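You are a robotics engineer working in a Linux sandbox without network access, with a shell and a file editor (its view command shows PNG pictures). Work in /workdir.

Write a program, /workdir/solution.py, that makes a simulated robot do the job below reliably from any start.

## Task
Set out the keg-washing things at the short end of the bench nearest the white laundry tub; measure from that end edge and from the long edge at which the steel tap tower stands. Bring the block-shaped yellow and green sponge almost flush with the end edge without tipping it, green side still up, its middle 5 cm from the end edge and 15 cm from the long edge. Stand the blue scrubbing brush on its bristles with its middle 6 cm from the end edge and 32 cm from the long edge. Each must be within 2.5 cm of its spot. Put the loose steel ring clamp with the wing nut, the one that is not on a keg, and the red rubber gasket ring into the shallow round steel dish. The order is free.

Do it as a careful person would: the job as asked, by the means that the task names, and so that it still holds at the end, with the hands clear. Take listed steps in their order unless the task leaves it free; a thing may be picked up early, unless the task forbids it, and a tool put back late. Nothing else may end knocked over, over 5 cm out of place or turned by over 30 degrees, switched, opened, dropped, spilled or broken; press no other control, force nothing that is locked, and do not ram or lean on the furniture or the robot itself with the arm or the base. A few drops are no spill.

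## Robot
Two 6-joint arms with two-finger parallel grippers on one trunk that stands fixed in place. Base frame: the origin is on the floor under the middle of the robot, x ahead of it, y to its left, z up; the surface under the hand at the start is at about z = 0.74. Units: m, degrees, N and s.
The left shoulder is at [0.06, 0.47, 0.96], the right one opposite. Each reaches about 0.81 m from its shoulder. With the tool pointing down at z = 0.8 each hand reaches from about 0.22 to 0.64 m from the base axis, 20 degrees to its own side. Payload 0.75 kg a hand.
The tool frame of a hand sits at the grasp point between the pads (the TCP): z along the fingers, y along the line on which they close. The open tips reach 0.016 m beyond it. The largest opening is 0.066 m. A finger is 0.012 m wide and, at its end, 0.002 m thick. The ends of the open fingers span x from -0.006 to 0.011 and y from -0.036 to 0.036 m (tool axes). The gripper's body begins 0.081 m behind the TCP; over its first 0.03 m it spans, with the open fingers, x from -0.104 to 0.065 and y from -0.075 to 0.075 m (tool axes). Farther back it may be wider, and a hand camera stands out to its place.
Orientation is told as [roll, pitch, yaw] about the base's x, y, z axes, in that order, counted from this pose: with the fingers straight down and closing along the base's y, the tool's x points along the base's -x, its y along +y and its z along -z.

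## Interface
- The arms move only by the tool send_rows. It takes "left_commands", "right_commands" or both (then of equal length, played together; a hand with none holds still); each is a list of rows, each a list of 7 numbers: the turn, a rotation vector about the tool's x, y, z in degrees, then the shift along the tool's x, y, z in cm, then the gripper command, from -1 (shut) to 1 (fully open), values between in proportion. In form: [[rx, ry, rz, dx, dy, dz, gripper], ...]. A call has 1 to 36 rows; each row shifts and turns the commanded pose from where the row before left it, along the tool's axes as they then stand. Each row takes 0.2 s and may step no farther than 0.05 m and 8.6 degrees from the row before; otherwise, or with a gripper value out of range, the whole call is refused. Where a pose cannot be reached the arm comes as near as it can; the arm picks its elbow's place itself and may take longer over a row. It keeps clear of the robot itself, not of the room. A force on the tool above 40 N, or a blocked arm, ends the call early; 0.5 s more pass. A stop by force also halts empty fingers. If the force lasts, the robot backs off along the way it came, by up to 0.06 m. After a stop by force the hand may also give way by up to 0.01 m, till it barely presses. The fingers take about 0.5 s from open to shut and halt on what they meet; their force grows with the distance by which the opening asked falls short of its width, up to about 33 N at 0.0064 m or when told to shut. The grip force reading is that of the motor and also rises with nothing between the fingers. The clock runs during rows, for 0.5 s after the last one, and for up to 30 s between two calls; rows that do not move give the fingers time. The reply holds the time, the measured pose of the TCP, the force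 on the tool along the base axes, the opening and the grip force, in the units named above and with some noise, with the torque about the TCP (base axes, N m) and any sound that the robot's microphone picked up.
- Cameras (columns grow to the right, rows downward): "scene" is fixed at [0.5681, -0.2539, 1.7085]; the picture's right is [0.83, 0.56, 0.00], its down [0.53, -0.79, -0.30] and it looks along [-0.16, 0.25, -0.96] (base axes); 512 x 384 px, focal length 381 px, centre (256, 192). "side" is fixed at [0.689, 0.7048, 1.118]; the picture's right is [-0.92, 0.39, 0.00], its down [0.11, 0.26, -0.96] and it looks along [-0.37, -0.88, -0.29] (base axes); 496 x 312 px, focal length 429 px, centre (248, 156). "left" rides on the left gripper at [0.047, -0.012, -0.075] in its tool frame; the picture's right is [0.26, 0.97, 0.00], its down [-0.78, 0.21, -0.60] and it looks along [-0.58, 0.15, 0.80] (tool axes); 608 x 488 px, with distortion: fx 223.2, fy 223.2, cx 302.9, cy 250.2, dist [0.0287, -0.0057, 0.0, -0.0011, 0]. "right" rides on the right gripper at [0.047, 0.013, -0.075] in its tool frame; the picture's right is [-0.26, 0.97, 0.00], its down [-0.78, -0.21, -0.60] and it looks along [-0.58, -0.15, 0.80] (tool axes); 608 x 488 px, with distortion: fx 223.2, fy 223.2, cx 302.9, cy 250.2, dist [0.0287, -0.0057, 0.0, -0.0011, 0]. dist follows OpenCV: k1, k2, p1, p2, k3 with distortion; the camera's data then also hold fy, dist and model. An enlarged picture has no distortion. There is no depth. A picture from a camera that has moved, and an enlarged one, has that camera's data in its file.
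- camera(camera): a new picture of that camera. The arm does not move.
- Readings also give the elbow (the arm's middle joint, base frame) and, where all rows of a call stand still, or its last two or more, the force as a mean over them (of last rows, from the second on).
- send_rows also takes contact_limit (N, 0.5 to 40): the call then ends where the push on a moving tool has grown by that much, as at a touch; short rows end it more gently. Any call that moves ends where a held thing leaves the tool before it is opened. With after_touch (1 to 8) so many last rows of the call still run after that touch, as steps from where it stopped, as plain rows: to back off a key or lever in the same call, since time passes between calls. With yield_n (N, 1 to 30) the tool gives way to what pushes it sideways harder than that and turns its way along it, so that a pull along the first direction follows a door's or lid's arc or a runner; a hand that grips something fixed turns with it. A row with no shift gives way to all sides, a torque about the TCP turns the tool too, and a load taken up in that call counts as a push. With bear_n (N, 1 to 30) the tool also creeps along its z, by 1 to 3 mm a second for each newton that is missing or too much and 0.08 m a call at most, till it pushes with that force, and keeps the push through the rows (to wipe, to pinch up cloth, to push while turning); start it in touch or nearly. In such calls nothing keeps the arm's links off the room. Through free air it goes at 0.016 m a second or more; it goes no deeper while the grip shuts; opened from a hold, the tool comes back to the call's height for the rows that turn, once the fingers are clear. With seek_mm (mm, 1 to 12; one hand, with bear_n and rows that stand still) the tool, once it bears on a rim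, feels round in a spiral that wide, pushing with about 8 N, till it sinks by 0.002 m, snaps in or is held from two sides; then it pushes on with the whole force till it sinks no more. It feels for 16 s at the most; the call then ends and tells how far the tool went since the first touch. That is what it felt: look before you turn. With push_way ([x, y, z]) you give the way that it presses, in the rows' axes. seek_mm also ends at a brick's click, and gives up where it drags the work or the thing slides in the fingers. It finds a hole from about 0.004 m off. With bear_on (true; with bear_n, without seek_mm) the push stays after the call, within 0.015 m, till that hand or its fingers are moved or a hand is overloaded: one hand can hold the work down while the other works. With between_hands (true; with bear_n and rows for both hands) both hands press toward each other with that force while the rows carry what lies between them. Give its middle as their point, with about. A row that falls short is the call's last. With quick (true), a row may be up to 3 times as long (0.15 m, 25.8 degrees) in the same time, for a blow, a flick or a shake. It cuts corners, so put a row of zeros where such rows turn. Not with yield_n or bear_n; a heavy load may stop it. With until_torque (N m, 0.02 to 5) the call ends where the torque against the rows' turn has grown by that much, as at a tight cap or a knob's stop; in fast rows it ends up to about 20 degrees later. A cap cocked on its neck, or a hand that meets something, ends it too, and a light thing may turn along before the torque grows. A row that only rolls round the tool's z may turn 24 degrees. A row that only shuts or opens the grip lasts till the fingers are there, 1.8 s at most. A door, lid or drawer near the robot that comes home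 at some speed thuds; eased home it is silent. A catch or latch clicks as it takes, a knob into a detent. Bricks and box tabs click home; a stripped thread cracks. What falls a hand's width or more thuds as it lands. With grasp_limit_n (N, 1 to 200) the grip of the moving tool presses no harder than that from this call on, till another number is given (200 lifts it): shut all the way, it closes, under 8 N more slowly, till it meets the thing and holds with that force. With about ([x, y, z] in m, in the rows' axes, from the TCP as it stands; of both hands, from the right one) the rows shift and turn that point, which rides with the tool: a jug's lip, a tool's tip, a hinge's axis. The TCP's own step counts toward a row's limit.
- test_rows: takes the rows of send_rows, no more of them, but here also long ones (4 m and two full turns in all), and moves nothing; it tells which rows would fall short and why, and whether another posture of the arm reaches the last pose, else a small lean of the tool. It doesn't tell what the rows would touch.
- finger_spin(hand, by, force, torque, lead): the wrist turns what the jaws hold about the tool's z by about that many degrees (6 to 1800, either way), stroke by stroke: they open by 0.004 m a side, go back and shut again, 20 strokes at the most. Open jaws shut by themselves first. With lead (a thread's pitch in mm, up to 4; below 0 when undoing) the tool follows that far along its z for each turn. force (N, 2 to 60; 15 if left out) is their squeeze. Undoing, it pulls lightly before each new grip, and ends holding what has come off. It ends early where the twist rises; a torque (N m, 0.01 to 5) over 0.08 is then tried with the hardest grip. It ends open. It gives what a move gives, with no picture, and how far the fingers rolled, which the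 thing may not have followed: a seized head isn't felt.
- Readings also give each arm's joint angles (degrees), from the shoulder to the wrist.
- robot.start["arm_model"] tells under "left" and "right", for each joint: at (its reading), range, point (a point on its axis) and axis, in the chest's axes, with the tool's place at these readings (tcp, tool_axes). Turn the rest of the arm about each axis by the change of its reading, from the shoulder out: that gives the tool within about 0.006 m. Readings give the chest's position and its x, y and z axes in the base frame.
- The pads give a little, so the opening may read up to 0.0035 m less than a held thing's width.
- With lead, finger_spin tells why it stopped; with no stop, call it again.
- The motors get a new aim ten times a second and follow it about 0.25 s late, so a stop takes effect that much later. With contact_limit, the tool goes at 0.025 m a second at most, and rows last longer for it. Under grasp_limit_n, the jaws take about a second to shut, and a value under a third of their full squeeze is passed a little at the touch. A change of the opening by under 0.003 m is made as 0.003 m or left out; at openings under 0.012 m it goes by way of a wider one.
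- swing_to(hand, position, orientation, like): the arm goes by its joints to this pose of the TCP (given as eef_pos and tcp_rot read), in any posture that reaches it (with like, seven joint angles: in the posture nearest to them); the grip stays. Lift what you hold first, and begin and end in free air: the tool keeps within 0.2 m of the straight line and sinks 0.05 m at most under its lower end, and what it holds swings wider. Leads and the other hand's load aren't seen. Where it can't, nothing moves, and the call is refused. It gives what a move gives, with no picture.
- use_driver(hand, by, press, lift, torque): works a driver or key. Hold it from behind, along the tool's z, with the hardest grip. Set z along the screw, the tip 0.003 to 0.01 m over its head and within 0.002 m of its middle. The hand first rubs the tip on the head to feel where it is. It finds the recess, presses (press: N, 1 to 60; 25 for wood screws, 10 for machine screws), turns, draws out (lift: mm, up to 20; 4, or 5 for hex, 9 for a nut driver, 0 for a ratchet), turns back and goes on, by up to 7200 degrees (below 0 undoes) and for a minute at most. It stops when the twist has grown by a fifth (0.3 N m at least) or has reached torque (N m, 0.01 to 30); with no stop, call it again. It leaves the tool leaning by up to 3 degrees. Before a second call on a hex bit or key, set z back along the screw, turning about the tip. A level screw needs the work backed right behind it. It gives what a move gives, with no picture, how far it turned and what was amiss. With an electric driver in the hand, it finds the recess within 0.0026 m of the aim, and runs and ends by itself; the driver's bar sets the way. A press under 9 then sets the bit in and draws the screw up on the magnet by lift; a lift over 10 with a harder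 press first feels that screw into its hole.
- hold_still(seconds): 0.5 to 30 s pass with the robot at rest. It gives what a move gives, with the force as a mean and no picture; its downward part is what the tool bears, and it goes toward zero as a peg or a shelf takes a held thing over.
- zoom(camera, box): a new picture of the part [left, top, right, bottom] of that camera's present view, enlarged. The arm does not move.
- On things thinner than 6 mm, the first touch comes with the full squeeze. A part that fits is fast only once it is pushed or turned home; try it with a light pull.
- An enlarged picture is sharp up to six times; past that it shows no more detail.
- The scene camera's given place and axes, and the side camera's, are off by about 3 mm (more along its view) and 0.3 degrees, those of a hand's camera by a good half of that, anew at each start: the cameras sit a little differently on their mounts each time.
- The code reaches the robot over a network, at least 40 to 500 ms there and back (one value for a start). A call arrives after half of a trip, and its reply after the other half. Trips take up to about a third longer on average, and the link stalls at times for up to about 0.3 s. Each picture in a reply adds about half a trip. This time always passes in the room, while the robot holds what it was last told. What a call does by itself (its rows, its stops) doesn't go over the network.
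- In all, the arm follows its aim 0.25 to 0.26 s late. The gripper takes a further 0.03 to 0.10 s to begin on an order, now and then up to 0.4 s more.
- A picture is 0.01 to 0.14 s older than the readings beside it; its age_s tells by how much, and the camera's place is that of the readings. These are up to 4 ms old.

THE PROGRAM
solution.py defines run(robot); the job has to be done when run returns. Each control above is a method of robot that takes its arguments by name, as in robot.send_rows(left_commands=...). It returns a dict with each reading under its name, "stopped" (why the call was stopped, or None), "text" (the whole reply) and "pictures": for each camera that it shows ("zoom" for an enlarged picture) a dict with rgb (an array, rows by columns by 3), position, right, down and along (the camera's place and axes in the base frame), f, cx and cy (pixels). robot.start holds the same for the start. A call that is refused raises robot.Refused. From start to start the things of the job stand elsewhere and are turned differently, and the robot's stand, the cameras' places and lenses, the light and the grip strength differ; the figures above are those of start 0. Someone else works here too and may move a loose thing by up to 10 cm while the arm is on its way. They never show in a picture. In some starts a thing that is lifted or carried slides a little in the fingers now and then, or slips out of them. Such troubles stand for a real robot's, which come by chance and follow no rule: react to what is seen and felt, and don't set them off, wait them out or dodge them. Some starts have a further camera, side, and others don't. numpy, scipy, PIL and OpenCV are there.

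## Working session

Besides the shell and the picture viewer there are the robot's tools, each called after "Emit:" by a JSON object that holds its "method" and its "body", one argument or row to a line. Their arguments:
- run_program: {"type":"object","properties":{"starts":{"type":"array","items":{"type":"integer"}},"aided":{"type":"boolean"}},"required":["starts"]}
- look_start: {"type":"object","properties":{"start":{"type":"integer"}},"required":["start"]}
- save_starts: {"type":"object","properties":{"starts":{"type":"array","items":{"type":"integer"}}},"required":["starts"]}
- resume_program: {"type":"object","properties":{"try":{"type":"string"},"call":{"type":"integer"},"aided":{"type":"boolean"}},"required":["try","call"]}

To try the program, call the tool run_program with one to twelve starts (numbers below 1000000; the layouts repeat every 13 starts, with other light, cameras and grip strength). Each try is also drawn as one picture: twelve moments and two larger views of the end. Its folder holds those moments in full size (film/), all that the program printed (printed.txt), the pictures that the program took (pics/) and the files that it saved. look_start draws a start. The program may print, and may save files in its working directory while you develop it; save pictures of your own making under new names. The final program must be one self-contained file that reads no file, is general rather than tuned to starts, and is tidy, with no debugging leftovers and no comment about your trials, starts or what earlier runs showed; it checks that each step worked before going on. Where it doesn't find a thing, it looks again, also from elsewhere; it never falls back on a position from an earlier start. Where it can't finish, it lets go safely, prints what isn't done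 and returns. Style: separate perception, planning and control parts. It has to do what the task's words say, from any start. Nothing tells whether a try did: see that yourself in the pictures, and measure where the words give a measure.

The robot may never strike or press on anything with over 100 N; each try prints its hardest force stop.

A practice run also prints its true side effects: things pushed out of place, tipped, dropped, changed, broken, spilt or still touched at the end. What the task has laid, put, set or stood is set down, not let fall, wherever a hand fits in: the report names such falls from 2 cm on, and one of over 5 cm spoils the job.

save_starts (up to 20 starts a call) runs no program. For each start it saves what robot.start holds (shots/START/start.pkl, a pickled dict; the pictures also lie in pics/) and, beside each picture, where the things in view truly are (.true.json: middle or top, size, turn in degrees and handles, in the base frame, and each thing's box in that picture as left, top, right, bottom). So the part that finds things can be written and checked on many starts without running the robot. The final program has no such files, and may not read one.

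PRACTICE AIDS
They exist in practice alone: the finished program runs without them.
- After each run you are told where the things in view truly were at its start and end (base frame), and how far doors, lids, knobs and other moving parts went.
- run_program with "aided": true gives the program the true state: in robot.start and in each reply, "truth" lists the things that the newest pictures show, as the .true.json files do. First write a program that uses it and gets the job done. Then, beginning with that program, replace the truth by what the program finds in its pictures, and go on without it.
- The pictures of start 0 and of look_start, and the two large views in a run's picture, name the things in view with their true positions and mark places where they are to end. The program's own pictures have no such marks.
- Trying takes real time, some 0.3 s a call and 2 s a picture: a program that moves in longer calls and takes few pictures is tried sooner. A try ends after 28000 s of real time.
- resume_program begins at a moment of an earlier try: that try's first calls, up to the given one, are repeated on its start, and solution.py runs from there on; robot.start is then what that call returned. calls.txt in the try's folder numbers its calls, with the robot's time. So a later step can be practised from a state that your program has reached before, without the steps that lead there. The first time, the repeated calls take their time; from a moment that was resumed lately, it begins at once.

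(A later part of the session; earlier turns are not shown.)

```bash
cd /workdir && ls && ls runs | tail -5 && ls runs/017 runs/017/* && wc -l src/*.py
```

```text
dev
pics
runs
shots
solution.py
src
src_v1
start0
016_start8
017_start108
017_start112
017_start114
017_start116ls: cannot access 'runs/017': No such file or directory
ls: cannot access 'runs/017/*': No such file or directory
```

```bash
cd /workdir && cat src/0_head.py src/4_job.py
```

```text
"""Set out the keg-washing things at the laundry-tub end of the bench.

The robot stands at the long edge that carries the tap tower and has the tub end to its left, so
all measures are taken from the bench corner between these two edges.

Perception finds the corner and the things by fitting their shapes to the pictures. Planning picks
hand poses and ways that are in reach and clear. Control moves the hands and checks every step.
Lengths are in metres and angles in degrees; heights named "z" in a shape count from the bench top.
"""
from contextlib import suppress
from dataclasses import dataclass, replace
from heapq import heappop, heappush
from itertools import count, product

import cv2
import numpy as np
from scipy.ndimage import map_coordinates
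from scipy.spatial.transform import Rotation

BENCH_Z = 0.74
SPOTS = {"sponge": (0.15, 0.05), "brush": (0.32, 0.06)}  # from the long edge, from the end edge
PLATFORM_FRONT = 0.18   # of the robot's own platform, under its shoulders
UP = np.array([0.0, 0.0, 1.0])
TOOL_DOWN = np.diag([-1.0, 1.0, -1.0])
FULL_OPENING = 0.066
TIP_BEYOND_TCP = 0.016


def turn2(angle):
    c, s = np.cos(np.radians(angle)), np.sin(np.radians(angle))
    return np.array([[c, -s], [s, c]])


def heading(angle):
    return turn2(angle)[:, 0]


def bearing(vector):
    return float(np.degrees(np.arctan2(vector[1], vector[0])))


def unit(vector):
    length = np.linalg.norm(vector)
    return vector / length if length > 1e-6 else np.zeros_like(vector)


def wrap(angle, period=360.0):
    return (angle + period / 2) % period - period / 2


def above(xy, z):
    return np.array([xy[0], xy[1], BENCH_Z + z])


def from_rotvec(vector):
    return Rotation.from_rotvec(vector, degrees=True).as_matrix()


def to_rotvec(matrix):
    return Rotation.from_matrix(matrix).as_rotvec(degrees=True)


# --------------------------------------------------------------------------------------------------
# The job
# --------------------------------------------------------------------------------------------------

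MOST_MOVES = {"gasket": 6, "clamp": 6, "brush": 6, "sponge": 12}   # in the order that is tried first
AIMED_TOLERANCE = 0.013
TOLERANCE = 0.02


class Job:
    """Look, do one move, and look again, until a look shows that nothing is left to do."""

    def __init__(self, robot):
        self.robot = robot
        self.bench = Bench()
        self.hands = {side: Hand(robot, side) for side in PARK}
        self.arms = [hand.arm for hand in self.hands.values()]
        self.moves = {name: [] for name in MOST_MOVES}

    def views(self):
        """Pictures of the bench, the cheapest first, as (viewpoint, view, doubt)."""
        for camera, doubt in (("scene", 0.0), ("scene", 0.0), ("side", 0.004)):
            if camera in self.robot.start["pictures"]:
                yield camera, View(self.robot.camera(camera=camera)["pictures"][camera]), doubt
        for side, pose in LOOKOUTS:
            seen = look_out(self.hands[side], np.array(pose, float), self.bench.things)
            if seen:
                view, pivot = seen
                yield pose, view, self.bench.anchor(view, pivot)

    def survey(self):
        self.bench.forget_loose_things()
        for viewpoint, view, doubt in self.views():
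            self.bench.take_in(viewpoint, view, doubt)
            trace("survey", viewpoint, " ".join(f"{n[0]}={(1000*t.xy).round().astype(int)}/{t.yaw:.0f}/{t.match:.2f}" for n, t in self.bench.things.items()), self.bench.in_dish)
            if not self.bench.missing():
                return
        print("not found:", ", ".join(self.bench.missing()))

    def is_done(self, name, tolerance):
        if name in RINGS:
            return name in self.bench.in_dish
        thing, corner = self.bench.things.get(name), self.bench.corner
        return bool(thing and corner) and np.linalg.norm(thing.xy - corner.place(*SPOTS[name])) < tolerance

    def plan(self, name):
        things, corner = self.bench.things, self.bench.corner
        if name not in things or ("dish" not in things if name in RINGS else corner is None):
            return None
        if name == "sponge":
            return plan_sponge(things, self.arms, corner, 6.0) or plan_sponge(things, self.arms, corner, np.inf)
        if name == "brush":
            return plan_brush(things, self.arms, Thing(corner.place(*SPOTS[name]), corner.yaw))
        return plan_ring(name, things, self.arms, self.moves[name])

    def next_move(self):
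        names = [name for name, most in MOST_MOVES.items()
                 if not self.is_done(name, AIMED_TOLERANCE) and len(self.moves[name]) < most]
        return next(filter(None, map(self.plan, names)), None)

    def work(self):
        for side, hand in self.hands.items():
            withdraw(hand, {})
        self.survey()
        while move := self.next_move():
            trace("MOVE", move.name, move.arm.side, (1000*move.begin[:2]).round(), move.begin[3:].round(), (1000*move.end[:2]).round(), move.end[3:].round(), round(move.cost, 1))
            self.moves[move.name].append(move)
            Handling(self.hands[move.arm.side], move, self.bench).perform()
            self.survey()

    def report(self):
        left = [name for name in MOST_MOVES if not self.is_done(name, TOLERANCE)]
        print(f"not done: {', '.join(left)}" if left else "all done")


def run(robot):
    job = Job(robot)
    try:
        job.work()
    except Setback as setback:
        print(setback)
    job.report()
```

```bash
cd /workdir && cat src/1_perception.py
```

```text
# --------------------------------------------------------------------------------------------------
# Perception
# --------------------------------------------------------------------------------------------------

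LEAST_MATCH = 0.55
LEAST_KEG_MATCH = 0.38
KEG_RADIUS = 0.112
KEG_HEIGHT = 0.3


class Shape:
    """A solid as a stack of level slices. A part is (corners, rounding, z_low, z_high).

    Below the height mirrors_below its sides may mirror the wood, and so may show either colour.
    """

    CELL = 0.0005
    HALF = 0.2

    def __init__(self, parts, hole=0.0, mirrors_below=0.0):
        low, high = min(p[2] for p in parts), max(p[3] for p in parts)
        self.levels = np.linspace(low, high, int(np.ceil((high - low) / 0.004)) + 1)
        self.sure = self.levels >= mirrors_below
        self.reach = max(np.linalg.norm(p[0], axis=1).max() + p[1] for p in parts)
        axis = np.arange(-self.HALF, self.HALF, self.CELL, dtype=np.float32)
        points = np.stack(np.meshgrid(axis, axis, indexing="ij"), -1)
        fields = [self._polygon(points, np.array(p[0], np.float32)) - p[1] for p in parts]
        bore = hole - np.linalg.norm(points, axis=-1) if hole else -1.0
        self.slices = [np.maximum(bore, np.min([f for f, p in zip(fields, parts)
                                                if p[2] - 1e-6 <= z <= p[3] + 1e-6], axis=0))
                       for z in self.levels]
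        self.plan = np.min(self.slices, axis=0)

    @staticmethod
    def _polygon(points, corners):
        """Signed distance to a point, a line or a convex, anticlockwise polygon."""
        nearest, inside = np.inf, len(corners) > 2
        for a, b in zip(corners, np.roll(corners, -1, axis=0)):
            edge, offset = b - a, points - a
            share = np.clip(offset @ edge / max(edge @ edge, 1e-12), 0, 1)
            nearest = np.minimum(nearest, np.linalg.norm(offset - share[..., None] * edge, axis=-1))
            inside = inside & (edge[0] * offset[..., 1] > edge[1] * offset[..., 0])
        return np.where(inside, -nearest, nearest)

    def _read(self, image, local):
        index = np.moveaxis((local + self.HALF) / self.CELL, -1, 0)
        return map_coordinates(image, index, order=1, mode="nearest")

    def plan_distance(self, points, xy, yaw):
        """Distance of points from the outline as seen from straight above."""
        return self._read(self.plan, (points - xy) @ turn2(yaw))

    def ray_distance(self, origin, rays, xy, yaw):
        """By how much each ray misses the solid (below 0: hits it), measured level."""
        slope = rays[..., :2] / np.minimum(rays[..., 2:], -0.02) @ turn2(yaw)
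        foot = (origin[:2] - xy) @ turn2(yaw)
        each = np.array([self._read(image, foot + slope * (BENCH_Z + z - origin[2]))
                         for z, image in zip(self.levels, self.slices)])
        return np.maximum(each.min(axis=0), 0) + np.minimum(each[self.sure].min(axis=0), 0)


@dataclass
class Kind:
    shape: Shape
    colour: str
    level: float      # the height at which its outline is sharpest
    period: float     # the turn after which it looks the same (0 for round things)


def known_kinds():
    centre = [(0.0, 0.0)]
    sponge = [([(-0.04, -0.0245), (0.04, -0.0245), (0.04, 0.0245), (-0.04, 0.0245)], 0.008, 0.025, 0.032)]
    brush = [([(-0.073, 0), (-0.055, -0.016), (-0.036, -0.0232), (0.0735, -0.015), (0.0735, 0.015),
               (-0.036, 0.0232), (-0.055, 0.016)], 0.008, 0.027, 0.038),
             ([(-0.054, -0.004), (-0.054, 0.004)], 0.009, 0.038, 0.052),
             ([(-0.049, -0.004), (-0.049, 0.004)], 0.009, 0.052, 0.066),
             ([(0.064, -0.004), (0.064, 0.004)], 0.009, 0.038, 0.068),
             ([(-0.042, 0), (0.058, 0)], 0.010, 0.066, 0.082),
             ([(-0.042, 0), (0.059, 0)], 0.013, 0.070, 0.078),
             ([(-0.035, 0), (0.050, 0)], 0.004, 0.080, 0.084)]
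    clamp = [(centre, 0.0385, 0.0, 0.016),
             ([(-0.047, 0), (-0.036, -0.005)], 0.007, 0.0, 0.016),
             ([(0.034, -0.0125), (0.052, -0.0125)], 0.0045, 0.0, 0.016),
             ([(0.034, 0.0125), (0.052, 0.0125)], 0.0045, 0.0, 0.016),
             ([(0.046, -0.01), (0.046, 0.03)], 0.004, 0.004, 0.012),
             ([(0.046, 0.025), (0.053, 0.045), (0.039, 0.045)], 0.004, 0.004, 0.012)]
    dish = [(centre, 0.076, 0.037, 0.04), (centre, 0.072, 0.018, 0.037), (centre, 0.069, 0.0, 0.018)]
    return {"sponge": Kind(Shape(sponge), "green", 0.031, 180.0),
            "brush": Kind(Shape(brush), "blue", 0.04, 360.0),
            "clamp": Kind(Shape(clamp, hole=0.027, mirrors_below=0.011), "steel", 0.012, 360.0),
            "gasket": Kind(Shape([(centre, 0.0315, 0.001, 0.004)], hole=0.021), "red", 0.003, 0.0),
            "dish": Kind(Shape(dish, mirrors_below=0.038), "filled", 0.04, 0.0)}


@dataclass
class Thing:
    xy: np.ndarray
    yaw: float = 0.0
    match: float = 1.0    # the share of its outline that the picture bears out
    doubt: float = 0.0    # how far off the place may be, beyond the fixed camera's own error


@dataclass
class Corner:
    """The bench corner; yaw is the way across the bench, along the end edge."""
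    xy: np.ndarray
    yaw: float

    def place(self, from_long, from_end):
        return self.xy + turn2(self.yaw) @ (from_long, -from_end)

    def measure(self, xy):
        return (xy - self.xy) @ turn2(self.yaw) * (1, -1)


class Grid:
    """A level raster: rows run along the base's x, columns along its y."""

    def __init__(self, low, high, cell):
        self.cell = cell
        axes = [np.arange(a, b, cell) for a, b in zip(low, high)]
        self.xy = np.stack(np.meshgrid(*axes, indexing="ij"), -1)

    @classmethod
    def around(cls, xy, half, cell):
        half = cell * round(half / cell)
        return cls(np.subtract(xy, half), np.add(xy, half + cell / 2), cell)

    def at(self, z):
        return np.dstack([self.xy, np.full(self.xy.shape[:2], BENCH_Z + z)])


class View:
    """One picture: its camera model, and its pixels sorted by colour against that of the wood."""

    def __init__(self, picture, wood=None):
        self.rgb = np.asarray(picture["rgb"])
        self.origin = np.array(picture["position"], float)
        self.axes = np.array([picture["right"], picture["down"], picture["along"]], float)
        fy = picture.get("fy") or picture["f"]
        self.lens = np.array([[picture["f"], 0, picture["cx"] - 0.5], [0, fy, picture["cy"] - 0.5], [0, 0, 1]])
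        dist = picture.get("dist")
        self.dist = np.zeros(5) if dist is None else np.array(dist, float)
        self.seen = np.ones(self.rgb.shape[:2], np.uint8)
        logs = np.log(cv2.GaussianBlur(self.rgb.astype(np.float32), (0, 0), 0.7) + 4)
        self.light = logs[..., 1]
        self.warmth = logs[..., 0] - logs[..., 2]
        self.redness = logs[..., 0] - logs[..., 1]
        self.wood = wood or self._wood_colour()

    def _wood_colour(self):
        likely = (self.warmth > 0.12) & (self.warmth < 0.7) & (np.abs(self.redness - 0.1) < 0.16)
        if likely.sum() < 200:
            return 4.9, 0.3, 0.08
        uv = np.argwhere(likely)[::23, ::-1]
        rays = self.rays(uv)
        reach = (BENCH_Z - self.origin[2]) / np.minimum(rays[:, 2], -0.01)
        xy = self.origin[:2] + rays[:, :2] * reach[:, None]
        near = (np.abs(xy - (0.55, -0.05)) < 0.25).all(axis=1)
        u, v = (uv[near] if near.sum() > 50 else uv).T
        return tuple(float(np.median(c[v, u])) for c in (self.light, self.warmth, self.redness))

    def shift(self, pivot, turn, offset):
        """Correct the camera's pose by a turn about a pivot and an offset."""
        self.origin = pivot + turn @ (self.origin - pivot) + offset
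        self.axes = self.axes @ turn.T

    def hide_fingers(self, tcp, tool, opening):
        outline = [(0.007, 0.005, 0.019), (0.037, 0.03, -0.042), (0.037, 0.035, -0.06)]
        for side in (-1, 1):
            corners = np.array([(sx * half, side * (opening / 2 + y), z) for half, thick, z in outline
                                for sx in (-1, 1) for y in (-0.002, thick)])
            share = np.linspace(0, 1, 9)[:, None, None, None]
            cloud = (share * corners[:, None] + (1 - share) * corners).reshape(-1, 3)
            uv = self.pixels(tcp + cloud @ tool.T)
            uv = uv[uv[:, 0] > -1e4]
            cv2.fillConvexPoly(self.seen, cv2.convexHull(uv.astype(np.int32)), 0)

    def hide_ball(self, centre, radius):
        rim = np.array([heading(a) for a in range(0, 360, 45)]) @ self.axes[:2]
        uv = self.pixels(centre + radius * rim)
        if (uv > -1e4).all():
            cv2.fillConvexPoly(self.seen, cv2.convexHull(uv.astype(np.int32)), 0)

    def pixels(self, points):
        x, y, z = np.moveaxis((points - self.origin) @ self.axes.T, -1, 0)
        x, y = x / np.maximum(z, 1e-6), y / np.maximum(z, 1e-6)
        r2 = np.minimum(x * x + y * y, 4.0)
        k1, k2, p1, p2, k3 = self.dist
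        gain = 1 + r2 * (k1 + r2 * (k2 + r2 * k3))
        u = x * gain + 2 * p1 * x * y + p2 * (r2 + 2 * x * x)
        v = y * gain + 2 * p2 * x * y + p1 * (r2 + 2 * y * y)
        uv = np.stack([u, v], -1) * self.lens.diagonal()[:2] + self.lens[:2, 2]
        return np.where((x * x + y * y < 25)[..., None], uv, -1e5)

    def rays(self, uv):
        flat = cv2.undistortPoints(np.array(uv, np.float64).reshape(-1, 1, 2), self.lens, self.dist)[:, 0]
        rays = np.column_stack([flat, np.ones(len(flat))]) @ self.axes
        return rays / np.linalg.norm(rays, axis=1, keepdims=True)

    def sample(self, image, points):
        uv = self.pixels(points).astype(np.float32)
        return cv2.remap(image.astype(np.float32), uv[..., 0], uv[..., 1], cv2.INTER_LINEAR)

    def mask(self, colour):
        light, warmth, redness = (c - w for c, w in zip((self.light, self.warmth, self.redness), self.wood))
        lit = self.light > 2.9
        green = (redness < -0.2) & (warmth - redness > -0.06) & lit
        blue = (warmth < -0.52) & (warmth - redness < -0.36) & lit
        red = (redness > 0.25) & (warmth - redness < 0.25) & lit
        grey = warmth < -np.clip(0.75 * self.wood[1], 0.1, 0.15)
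        masks = {"green": green, "blue": blue, "red": red, "steel": grey & ~green & ~blue,
                 "filled": (grey | red) & ~green & ~blue,
                 "wood": ~grey & (np.abs(redness) < 0.15) & (warmth < 0.35) & (light > -0.4)}
        return masks[colour] & (self.seen > 0)

    def evidence(self, colour, points):
        """+1 where a point has the colour, -1 where it has another and 0 where it is not seen."""
        return self.sample(2.0 * self.mask(colour) - self.seen, points)

    def outline(self, colour):
        """Pixels on the colour's border, except where fingers or the picture's edge make it."""
        mask = cv2.medianBlur(self.mask(colour).astype(np.uint8), 3)
        free = cv2.erode(self.seen, np.ones((7, 7), np.uint8), borderValue=0) > 0
        across = np.argwhere((mask[:, 1:] != mask[:, :-1]) & free[:, 1:]) + (0, 0.5)
        down = np.argwhere((mask[1:] != mask[:-1]) & free[1:]) + (0.5, 0)
        return np.vstack([across, down])[:, ::-1]


def correlate(image, distance, band):
    """Score a shape, given by its distance field, at every cell: colour inside, none just outside."""
    inside, outside = distance < 0, (distance > 0) & (distance < band)
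    kernel = inside / max(inside.sum(), 1) - outside / max(outside.sum(), 1)
    return cv2.filter2D(image, -1, kernel.astype(np.float32) / 2, borderType=cv2.BORDER_CONSTANT)


def peak(grid, scores):
    index = np.unravel_index(np.argmax(scores), scores.shape)
    return float(scores[index]), grid.xy[index].copy()


def agreement(view, kind, xy, yaw):
    """How well the picture's colours bear out the thing at this place, from -1 to 1."""
    points = Grid.around(xy, kind.shape.reach + 0.08, 0.002).at(kind.level)
    distance = kind.shape.ray_distance(view.origin, points - view.origin, xy, yaw)
    evidence = view.evidence(kind.colour, points)
    shares = []
    for part in (distance < -0.001, (distance > 0.002) & (distance < 0.01)):
        shares.append(evidence[part].sum() / max(np.abs(evidence[part]).sum(), 0.3 * part.sum(), 1))
    return float(shares[0] - shares[1]) / 2


def border_rays(view, kind, xy, yaw, band):
    uv = view.outline(kind.colour)
    if not len(uv):
        return np.zeros((0, 3))
    rays = view.rays(uv)
    rays = rays[np.abs(kind.shape.ray_distance(view.origin, rays, xy, yaw)) < band]
    return rays[::len(rays) // 400 + 1]


def robust_fit(misses, guess, centre, spread, scale, rounds=8):
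    """Gauss-Newton on misses(parameters) with Cauchy weights and a normal prior (centre, spread)."""
    guess = np.array(guess, float)
    for _ in range(rounds):
        miss = misses(guess)
        slopes = np.column_stack([(misses(guess + d) - misses(guess - d)) / 0.04
                                  for d in np.diag(0.02 * spread)])
        weights = 40 / len(miss) / (scale ** 2 + miss ** 2)
        normal = slopes.T @ (slopes * weights[:, None]) + np.eye(len(guess))
        step = np.linalg.solve(normal, slopes.T @ (weights * miss) + (guess - centre) / spread)
        guess -= step * spread
        if np.abs(step).max() < 0.003:
            break
    return guess


def fit_thing(view, kind, xy, yaw):
    """Slide and turn the shape until its outline lies on the colour's border."""
    guess = centre = np.array([*xy, yaw])
    for band, scale in ((0.015, 0.003), (0.005, 0.0012)):
        rays = border_rays(view, kind, guess[:2], guess[2], band)
        if len(rays) >= 20:
            guess = robust_fit(lambda g: kind.shape.ray_distance(view.origin, rays, g[:2], g[2]),
                               guess, centre, np.array([0.015, 0.015, 15.0]), scale)
    xy, yaw = guess[:2], float(wrap(guess[2], kind.period)) if kind.period else 0.0
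    return Thing(xy, yaw, agreement(view, kind, xy, yaw))


def find_thing(view, kind, grid, allowed=True, tries=2):
    """The best place for the shape anywhere on the grid."""
    evidence = view.evidence(kind.colour, grid.at(kind.level))
    patch = Grid.around((0, 0), kind.shape.reach + 0.012, grid.cell).xy
    found = []
    for yaw in np.arange(0, kind.period or 1, 15.0):
        scores = correlate(evidence, kind.shape.plan_distance(patch, 0.0, yaw), 0.01)
        found.append((*peak(grid, np.where(allowed, scores, -1)), yaw))
    found.sort(key=lambda f: -f[0])
    picks = []
    for _, xy, yaw in found:
        if len(picks) < tries and all(abs(wrap(yaw - y)) > 40 or np.linalg.norm(xy - p) > 0.02 for p, y in picks):
            picks.append((xy, yaw))
    return max((fit_thing(view, kind, xy, yaw) for xy, yaw in picks), key=lambda t: t.match)


def spot_near(view, kind, thing, radius):
    """Where a thing shows in a hand's picture, within a radius of where it is expected."""
    cell = 0.002
    patch = Grid.around(thing.xy, kind.shape.reach + 0.07, cell).at(kind.level)
    grid = Grid.around(thing.xy, kind.shape.reach + 0.07 + radius, cell)
    distance = kind.shape.ray_distance(view.origin, patch - view.origin, thing.xy, thing.yaw)
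    scores = correlate(view.evidence(kind.colour, grid.at(kind.level)), distance, 0.012)
    return peak(grid, np.where(np.linalg.norm(grid.xy - thing.xy, axis=-1) <= radius, scores, -1))


def settle_camera(view, pivot, sights, roughness=0.02):
    """Correct a hand camera's pose so that things lie where they are known to be.

    Each sight is (kind, thing, the place where it shows, good to that roughness). The view is
    corrected in place; the turn about the pivot and the offset are returned.
    """
    spread = np.array([2.5] * 3 + [0.007] * 3)
    origin, axes = view.origin, view.axes

    def misses(change, borders):
        turn = from_rotvec(change[:3])
        eye = pivot + turn @ (origin - pivot) + change[3:]
        return np.concatenate([
            kind.shape.ray_distance(eye, rays @ turn.T, thing.xy, thing.yaw)
            * min(1.0, 0.15 / np.linalg.norm(above(thing.xy, kind.level) - origin))
            for (kind, thing, _), rays in zip(sights, borders)])

    def centre_misses(change):
        turn = from_rotvec(change[:3])
        eye = pivot + turn @ (origin - pivot) + change[3:]
        result = []
        for kind, thing, shown in sights:
            ray, wanted = turn @ (above(shown, kind.level) - origin), above(thing.xy, kind.level) - eye
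            result.extend(0.15 * (ray / np.linalg.norm(ray) - wanted / np.linalg.norm(wanted)))
        return np.array(result)

    change = robust_fit(centre_misses, np.zeros(6), 0.0, spread, roughness)
    for band, scale in ((0.012, 0.004), (0.008, 0.002), (0.005, 0.0012)):
        turn = from_rotvec(change[:3])
        view.shift(pivot, turn, change[3:])
        borders = [border_rays(view, kind, thing.xy, thing.yaw, band) @ turn for kind, thing, _ in sights]
        view.origin, view.axes = origin, axes
        if sum(map(len, borders)) >= 20:
            change = robust_fit(lambda c: misses(c, borders), change, 0.0, spread, scale)
    view.shift(pivot, from_rotvec(change[:3]), change[3:])
    return from_rotvec(change[:3]), change[3:]


def find_corner(view):
    """The two straight edges at which the lit wood ends toward the robot and toward the tub."""
    grid = Grid((0.1, -0.5), (0.95, 0.7), 0.002)
    points = grid.at(0)
    wood = cv2.morphologyEx((view.evidence("wood", points) > 0).astype(np.uint8), cv2.MORPH_OPEN,
                            np.ones((7, 7), np.uint8))
    patches, labels = cv2.connectedComponents(wood)
    middle = (np.abs(grid.xy - (0.5, -0.05)) < 0.2).all(axis=-1)
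    if patches < 2:
        return None
    top = labels == 1 + np.argmax(np.bincount(labels[middle], minlength=patches)[1:])
    top = cv2.dilate(top.astype(np.uint8), np.ones((21, 21), np.uint8)) > 0
    light, seen = view.sample(view.light, points), view.sample(view.seen, points) > 0.99
    steps = []
    for axis, inward in ((0, 1), (1, -1)):
        step = np.roll(light, -inward, axis) - np.roll(light, inward, axis)
        valid = top & np.roll(seen, 2, axis) & np.roll(seen, -2, axis) & (step > 0.08)
        valid &= np.roll(light, -4 * inward, axis) > view.wood[0] - 0.55
        steps.append((grid.xy[valid], np.minimum(step[valid], 0.35)))
    best = None
    bins = np.arange(-1, 1.2, 0.001)
    for yaw in np.arange(-20, 20.01, 0.25):
        lines = []
        for axis, (xy, weight) in enumerate(steps):
            votes = np.histogram(xy @ turn2(yaw)[:, axis], bins, weights=weight)[0]
            votes = np.convolve(votes, [1, 2, 3, 4, 3, 2, 1], "same") / 8
            lines.append((votes.max(), bins[votes.argmax()] + 0.0005))
        strength, offsets = np.transpose(lines)
        if best is None or strength.sum() > best[0].sum():
            best = strength, Corner(turn2(yaw) @ offsets, float(yaw))
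    strength, corner = best
    return corner if strength.min() > 10 and wood_ends_at(view, corner) else None


def wood_ends_at(view, corner):
    """Whether there is little wood to be seen just beyond both edges."""
    strip = np.array(list(product(np.linspace(0.02, 0.3, 40), np.linspace(-0.05, -0.015, 6))))
    for measures in (strip, strip[:, ::-1]):
        evidence = view.evidence("wood", np.array([[above(corner.place(*m), 0) for m in measures]]))
        if evidence.sum() > 0:
            return False
    return True


def find_keg(view):
    """The keg's axis, from the steel hoop at its foot and, where it shows, the one at its top."""
    grid = Grid((0.1, -0.9), (0.95, 0.2), 0.003)
    patch = Grid.around((0, 0), KEG_RADIUS + 0.03, grid.cell).xy
    radius = np.linalg.norm(patch, axis=-1) - KEG_RADIUS
    hoop, beyond = (radius > -0.008) & (radius < 0), (radius > 0.004) & (radius < 0.016)
    kernel = (hoop / hoop.sum() - beyond / beyond.sum()).astype(np.float32) / 2
    scores = sum(cv2.filter2D(view.evidence("steel", grid.at(z)), -1, kernel, borderType=cv2.BORDER_CONSTANT)
                 for z in (0.01, KEG_HEIGHT - 0.01) if BENCH_Z + z < view.origin[2] - 0.2)
    match, xy = peak(grid, np.where(grid.xy[..., 0] > PLATFORM_FRONT + KEG_RADIUS + 0.04, scores, -1))
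    return Thing(xy, match=match)


def look_into(view, dish):
    """The brightness over the dish's floor, unknown where it is red."""
    grid = Grid.around(dish.xy, 0.054, 0.002)
    points = grid.at(0.015)
    red = cv2.dilate(view.mask("red").astype(np.uint8), np.ones((3, 3), np.uint8))
    known = (np.linalg.norm(grid.xy - dish.xy, axis=-1) < 0.054) & (view.sample(red, points) < 0.5)
    return np.where(known, view.sample(view.light, points), np.nan)


def share_changed(before, after):
    change = (after - before)[np.isfinite(after - before)]
    return float(np.mean(np.abs(change) > 0.25)) if len(change) else 0.0


class Bench:
    """What is known of the bench: its corner, the keg, and where the things of the job are."""

    AREA = Grid((PLATFORM_FRONT + 0.02, -0.55), (0.85, 0.5), 0.002)

    def __init__(self):
        self.kinds = known_kinds()
        self.corner = None
        self.things = {}
        self.in_dish = set()
        self.dish_now = {}             # the look of the dish's floor, by viewpoint
        self.dish_without_clamp = {}

    def forget_loose_things(self):
        self.things = {name: thing for name, thing in self.things.items() if name == "keg"}
        self.dish_now = {}

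    def missing(self):
        unseen = [name for name in ("keg", *self.kinds) if name not in self.things and name not in self.in_dish]
        return unseen + ["corner"] * (self.corner is None)

    def anchor(self, view, pivot):
        """Correct a hand camera by the known things that it shows, and tell how far to doubt it."""
        sights = []
        for name, kind in self.kinds.items():
            if name in self.things and name not in self.in_dish:
                shown = find_thing(view, kind, Grid.around(self.things[name].xy, kind.shape.reach + 0.09, 0.002))
                if shown.match >= LEAST_MATCH:
                    sights.append((kind, self.things[name], shown.xy))
        if sights:
            settle_camera(view, pivot, sights, roughness=0.003)
        return (0.02, 0.008, 0.004)[min(len(sights), 2)]

    def take_in(self, viewpoint, view, doubt):
        """Look in a picture for whatever is not known yet."""
        if self.corner is None and view.axes[2] @ UP < -0.5:
            self.corner = find_corner(view)
        if "keg" not in self.things:
            self._note("keg", find_keg(view), LEAST_KEG_MATCH, doubt)
        free = self._away_from("keg", KEG_RADIUS + 0.025)
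        if self.corner:
            free &= (self.corner.measure(self.AREA.xy) > 0).all(axis=-1)
        if "dish" not in self.things and self._search("dish", view, free, doubt):
            self.dish_now[viewpoint] = look_into(view, self.things["dish"])
        for name in ("gasket", "clamp", "brush", "sponge"):
            if name not in self.things:
                self._search(name, view, free & self._away_from("dish", 0.095) if name == "clamp" else free, doubt)
        self._check_dish()

    def _away_from(self, name, radius):
        if name not in self.things:
            return np.ones(self.AREA.xy.shape[:2], bool)
        return np.linalg.norm(self.AREA.xy - self.things[name].xy, axis=-1) > radius

    def _search(self, name, view, allowed, doubt):
        return self._note(name, find_thing(view, self.kinds[name], self.AREA, allowed), LEAST_MATCH, doubt)

    def _note(self, name, thing, least_match, doubt):
        if thing.match >= least_match:
            self.things[name] = replace(thing, doubt=doubt)
        return name in self.things

    def _check_dish(self):
        """Steel on steel has no outline, so the clamp shows in the dish by what it has changed there.

        A gasket that was seen in the dish stays there when the clamp has covered it.
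        """
        if "gasket" in self.things and "dish" in self.things:
            inside = np.linalg.norm(self.things["gasket"].xy - self.things["dish"].xy) < 0.055
            (self.in_dish.add if inside else self.in_dish.discard)("gasket")
        if "clamp" in self.things:
            self.in_dish.discard("clamp")
            self.dish_without_clamp.update(self.dish_now)
        elif any(share_changed(self.dish_without_clamp.get(viewpoint, now), now) > 0.15
                 for viewpoint, now in self.dish_now.items()):
            self.in_dish.add("clamp")
```

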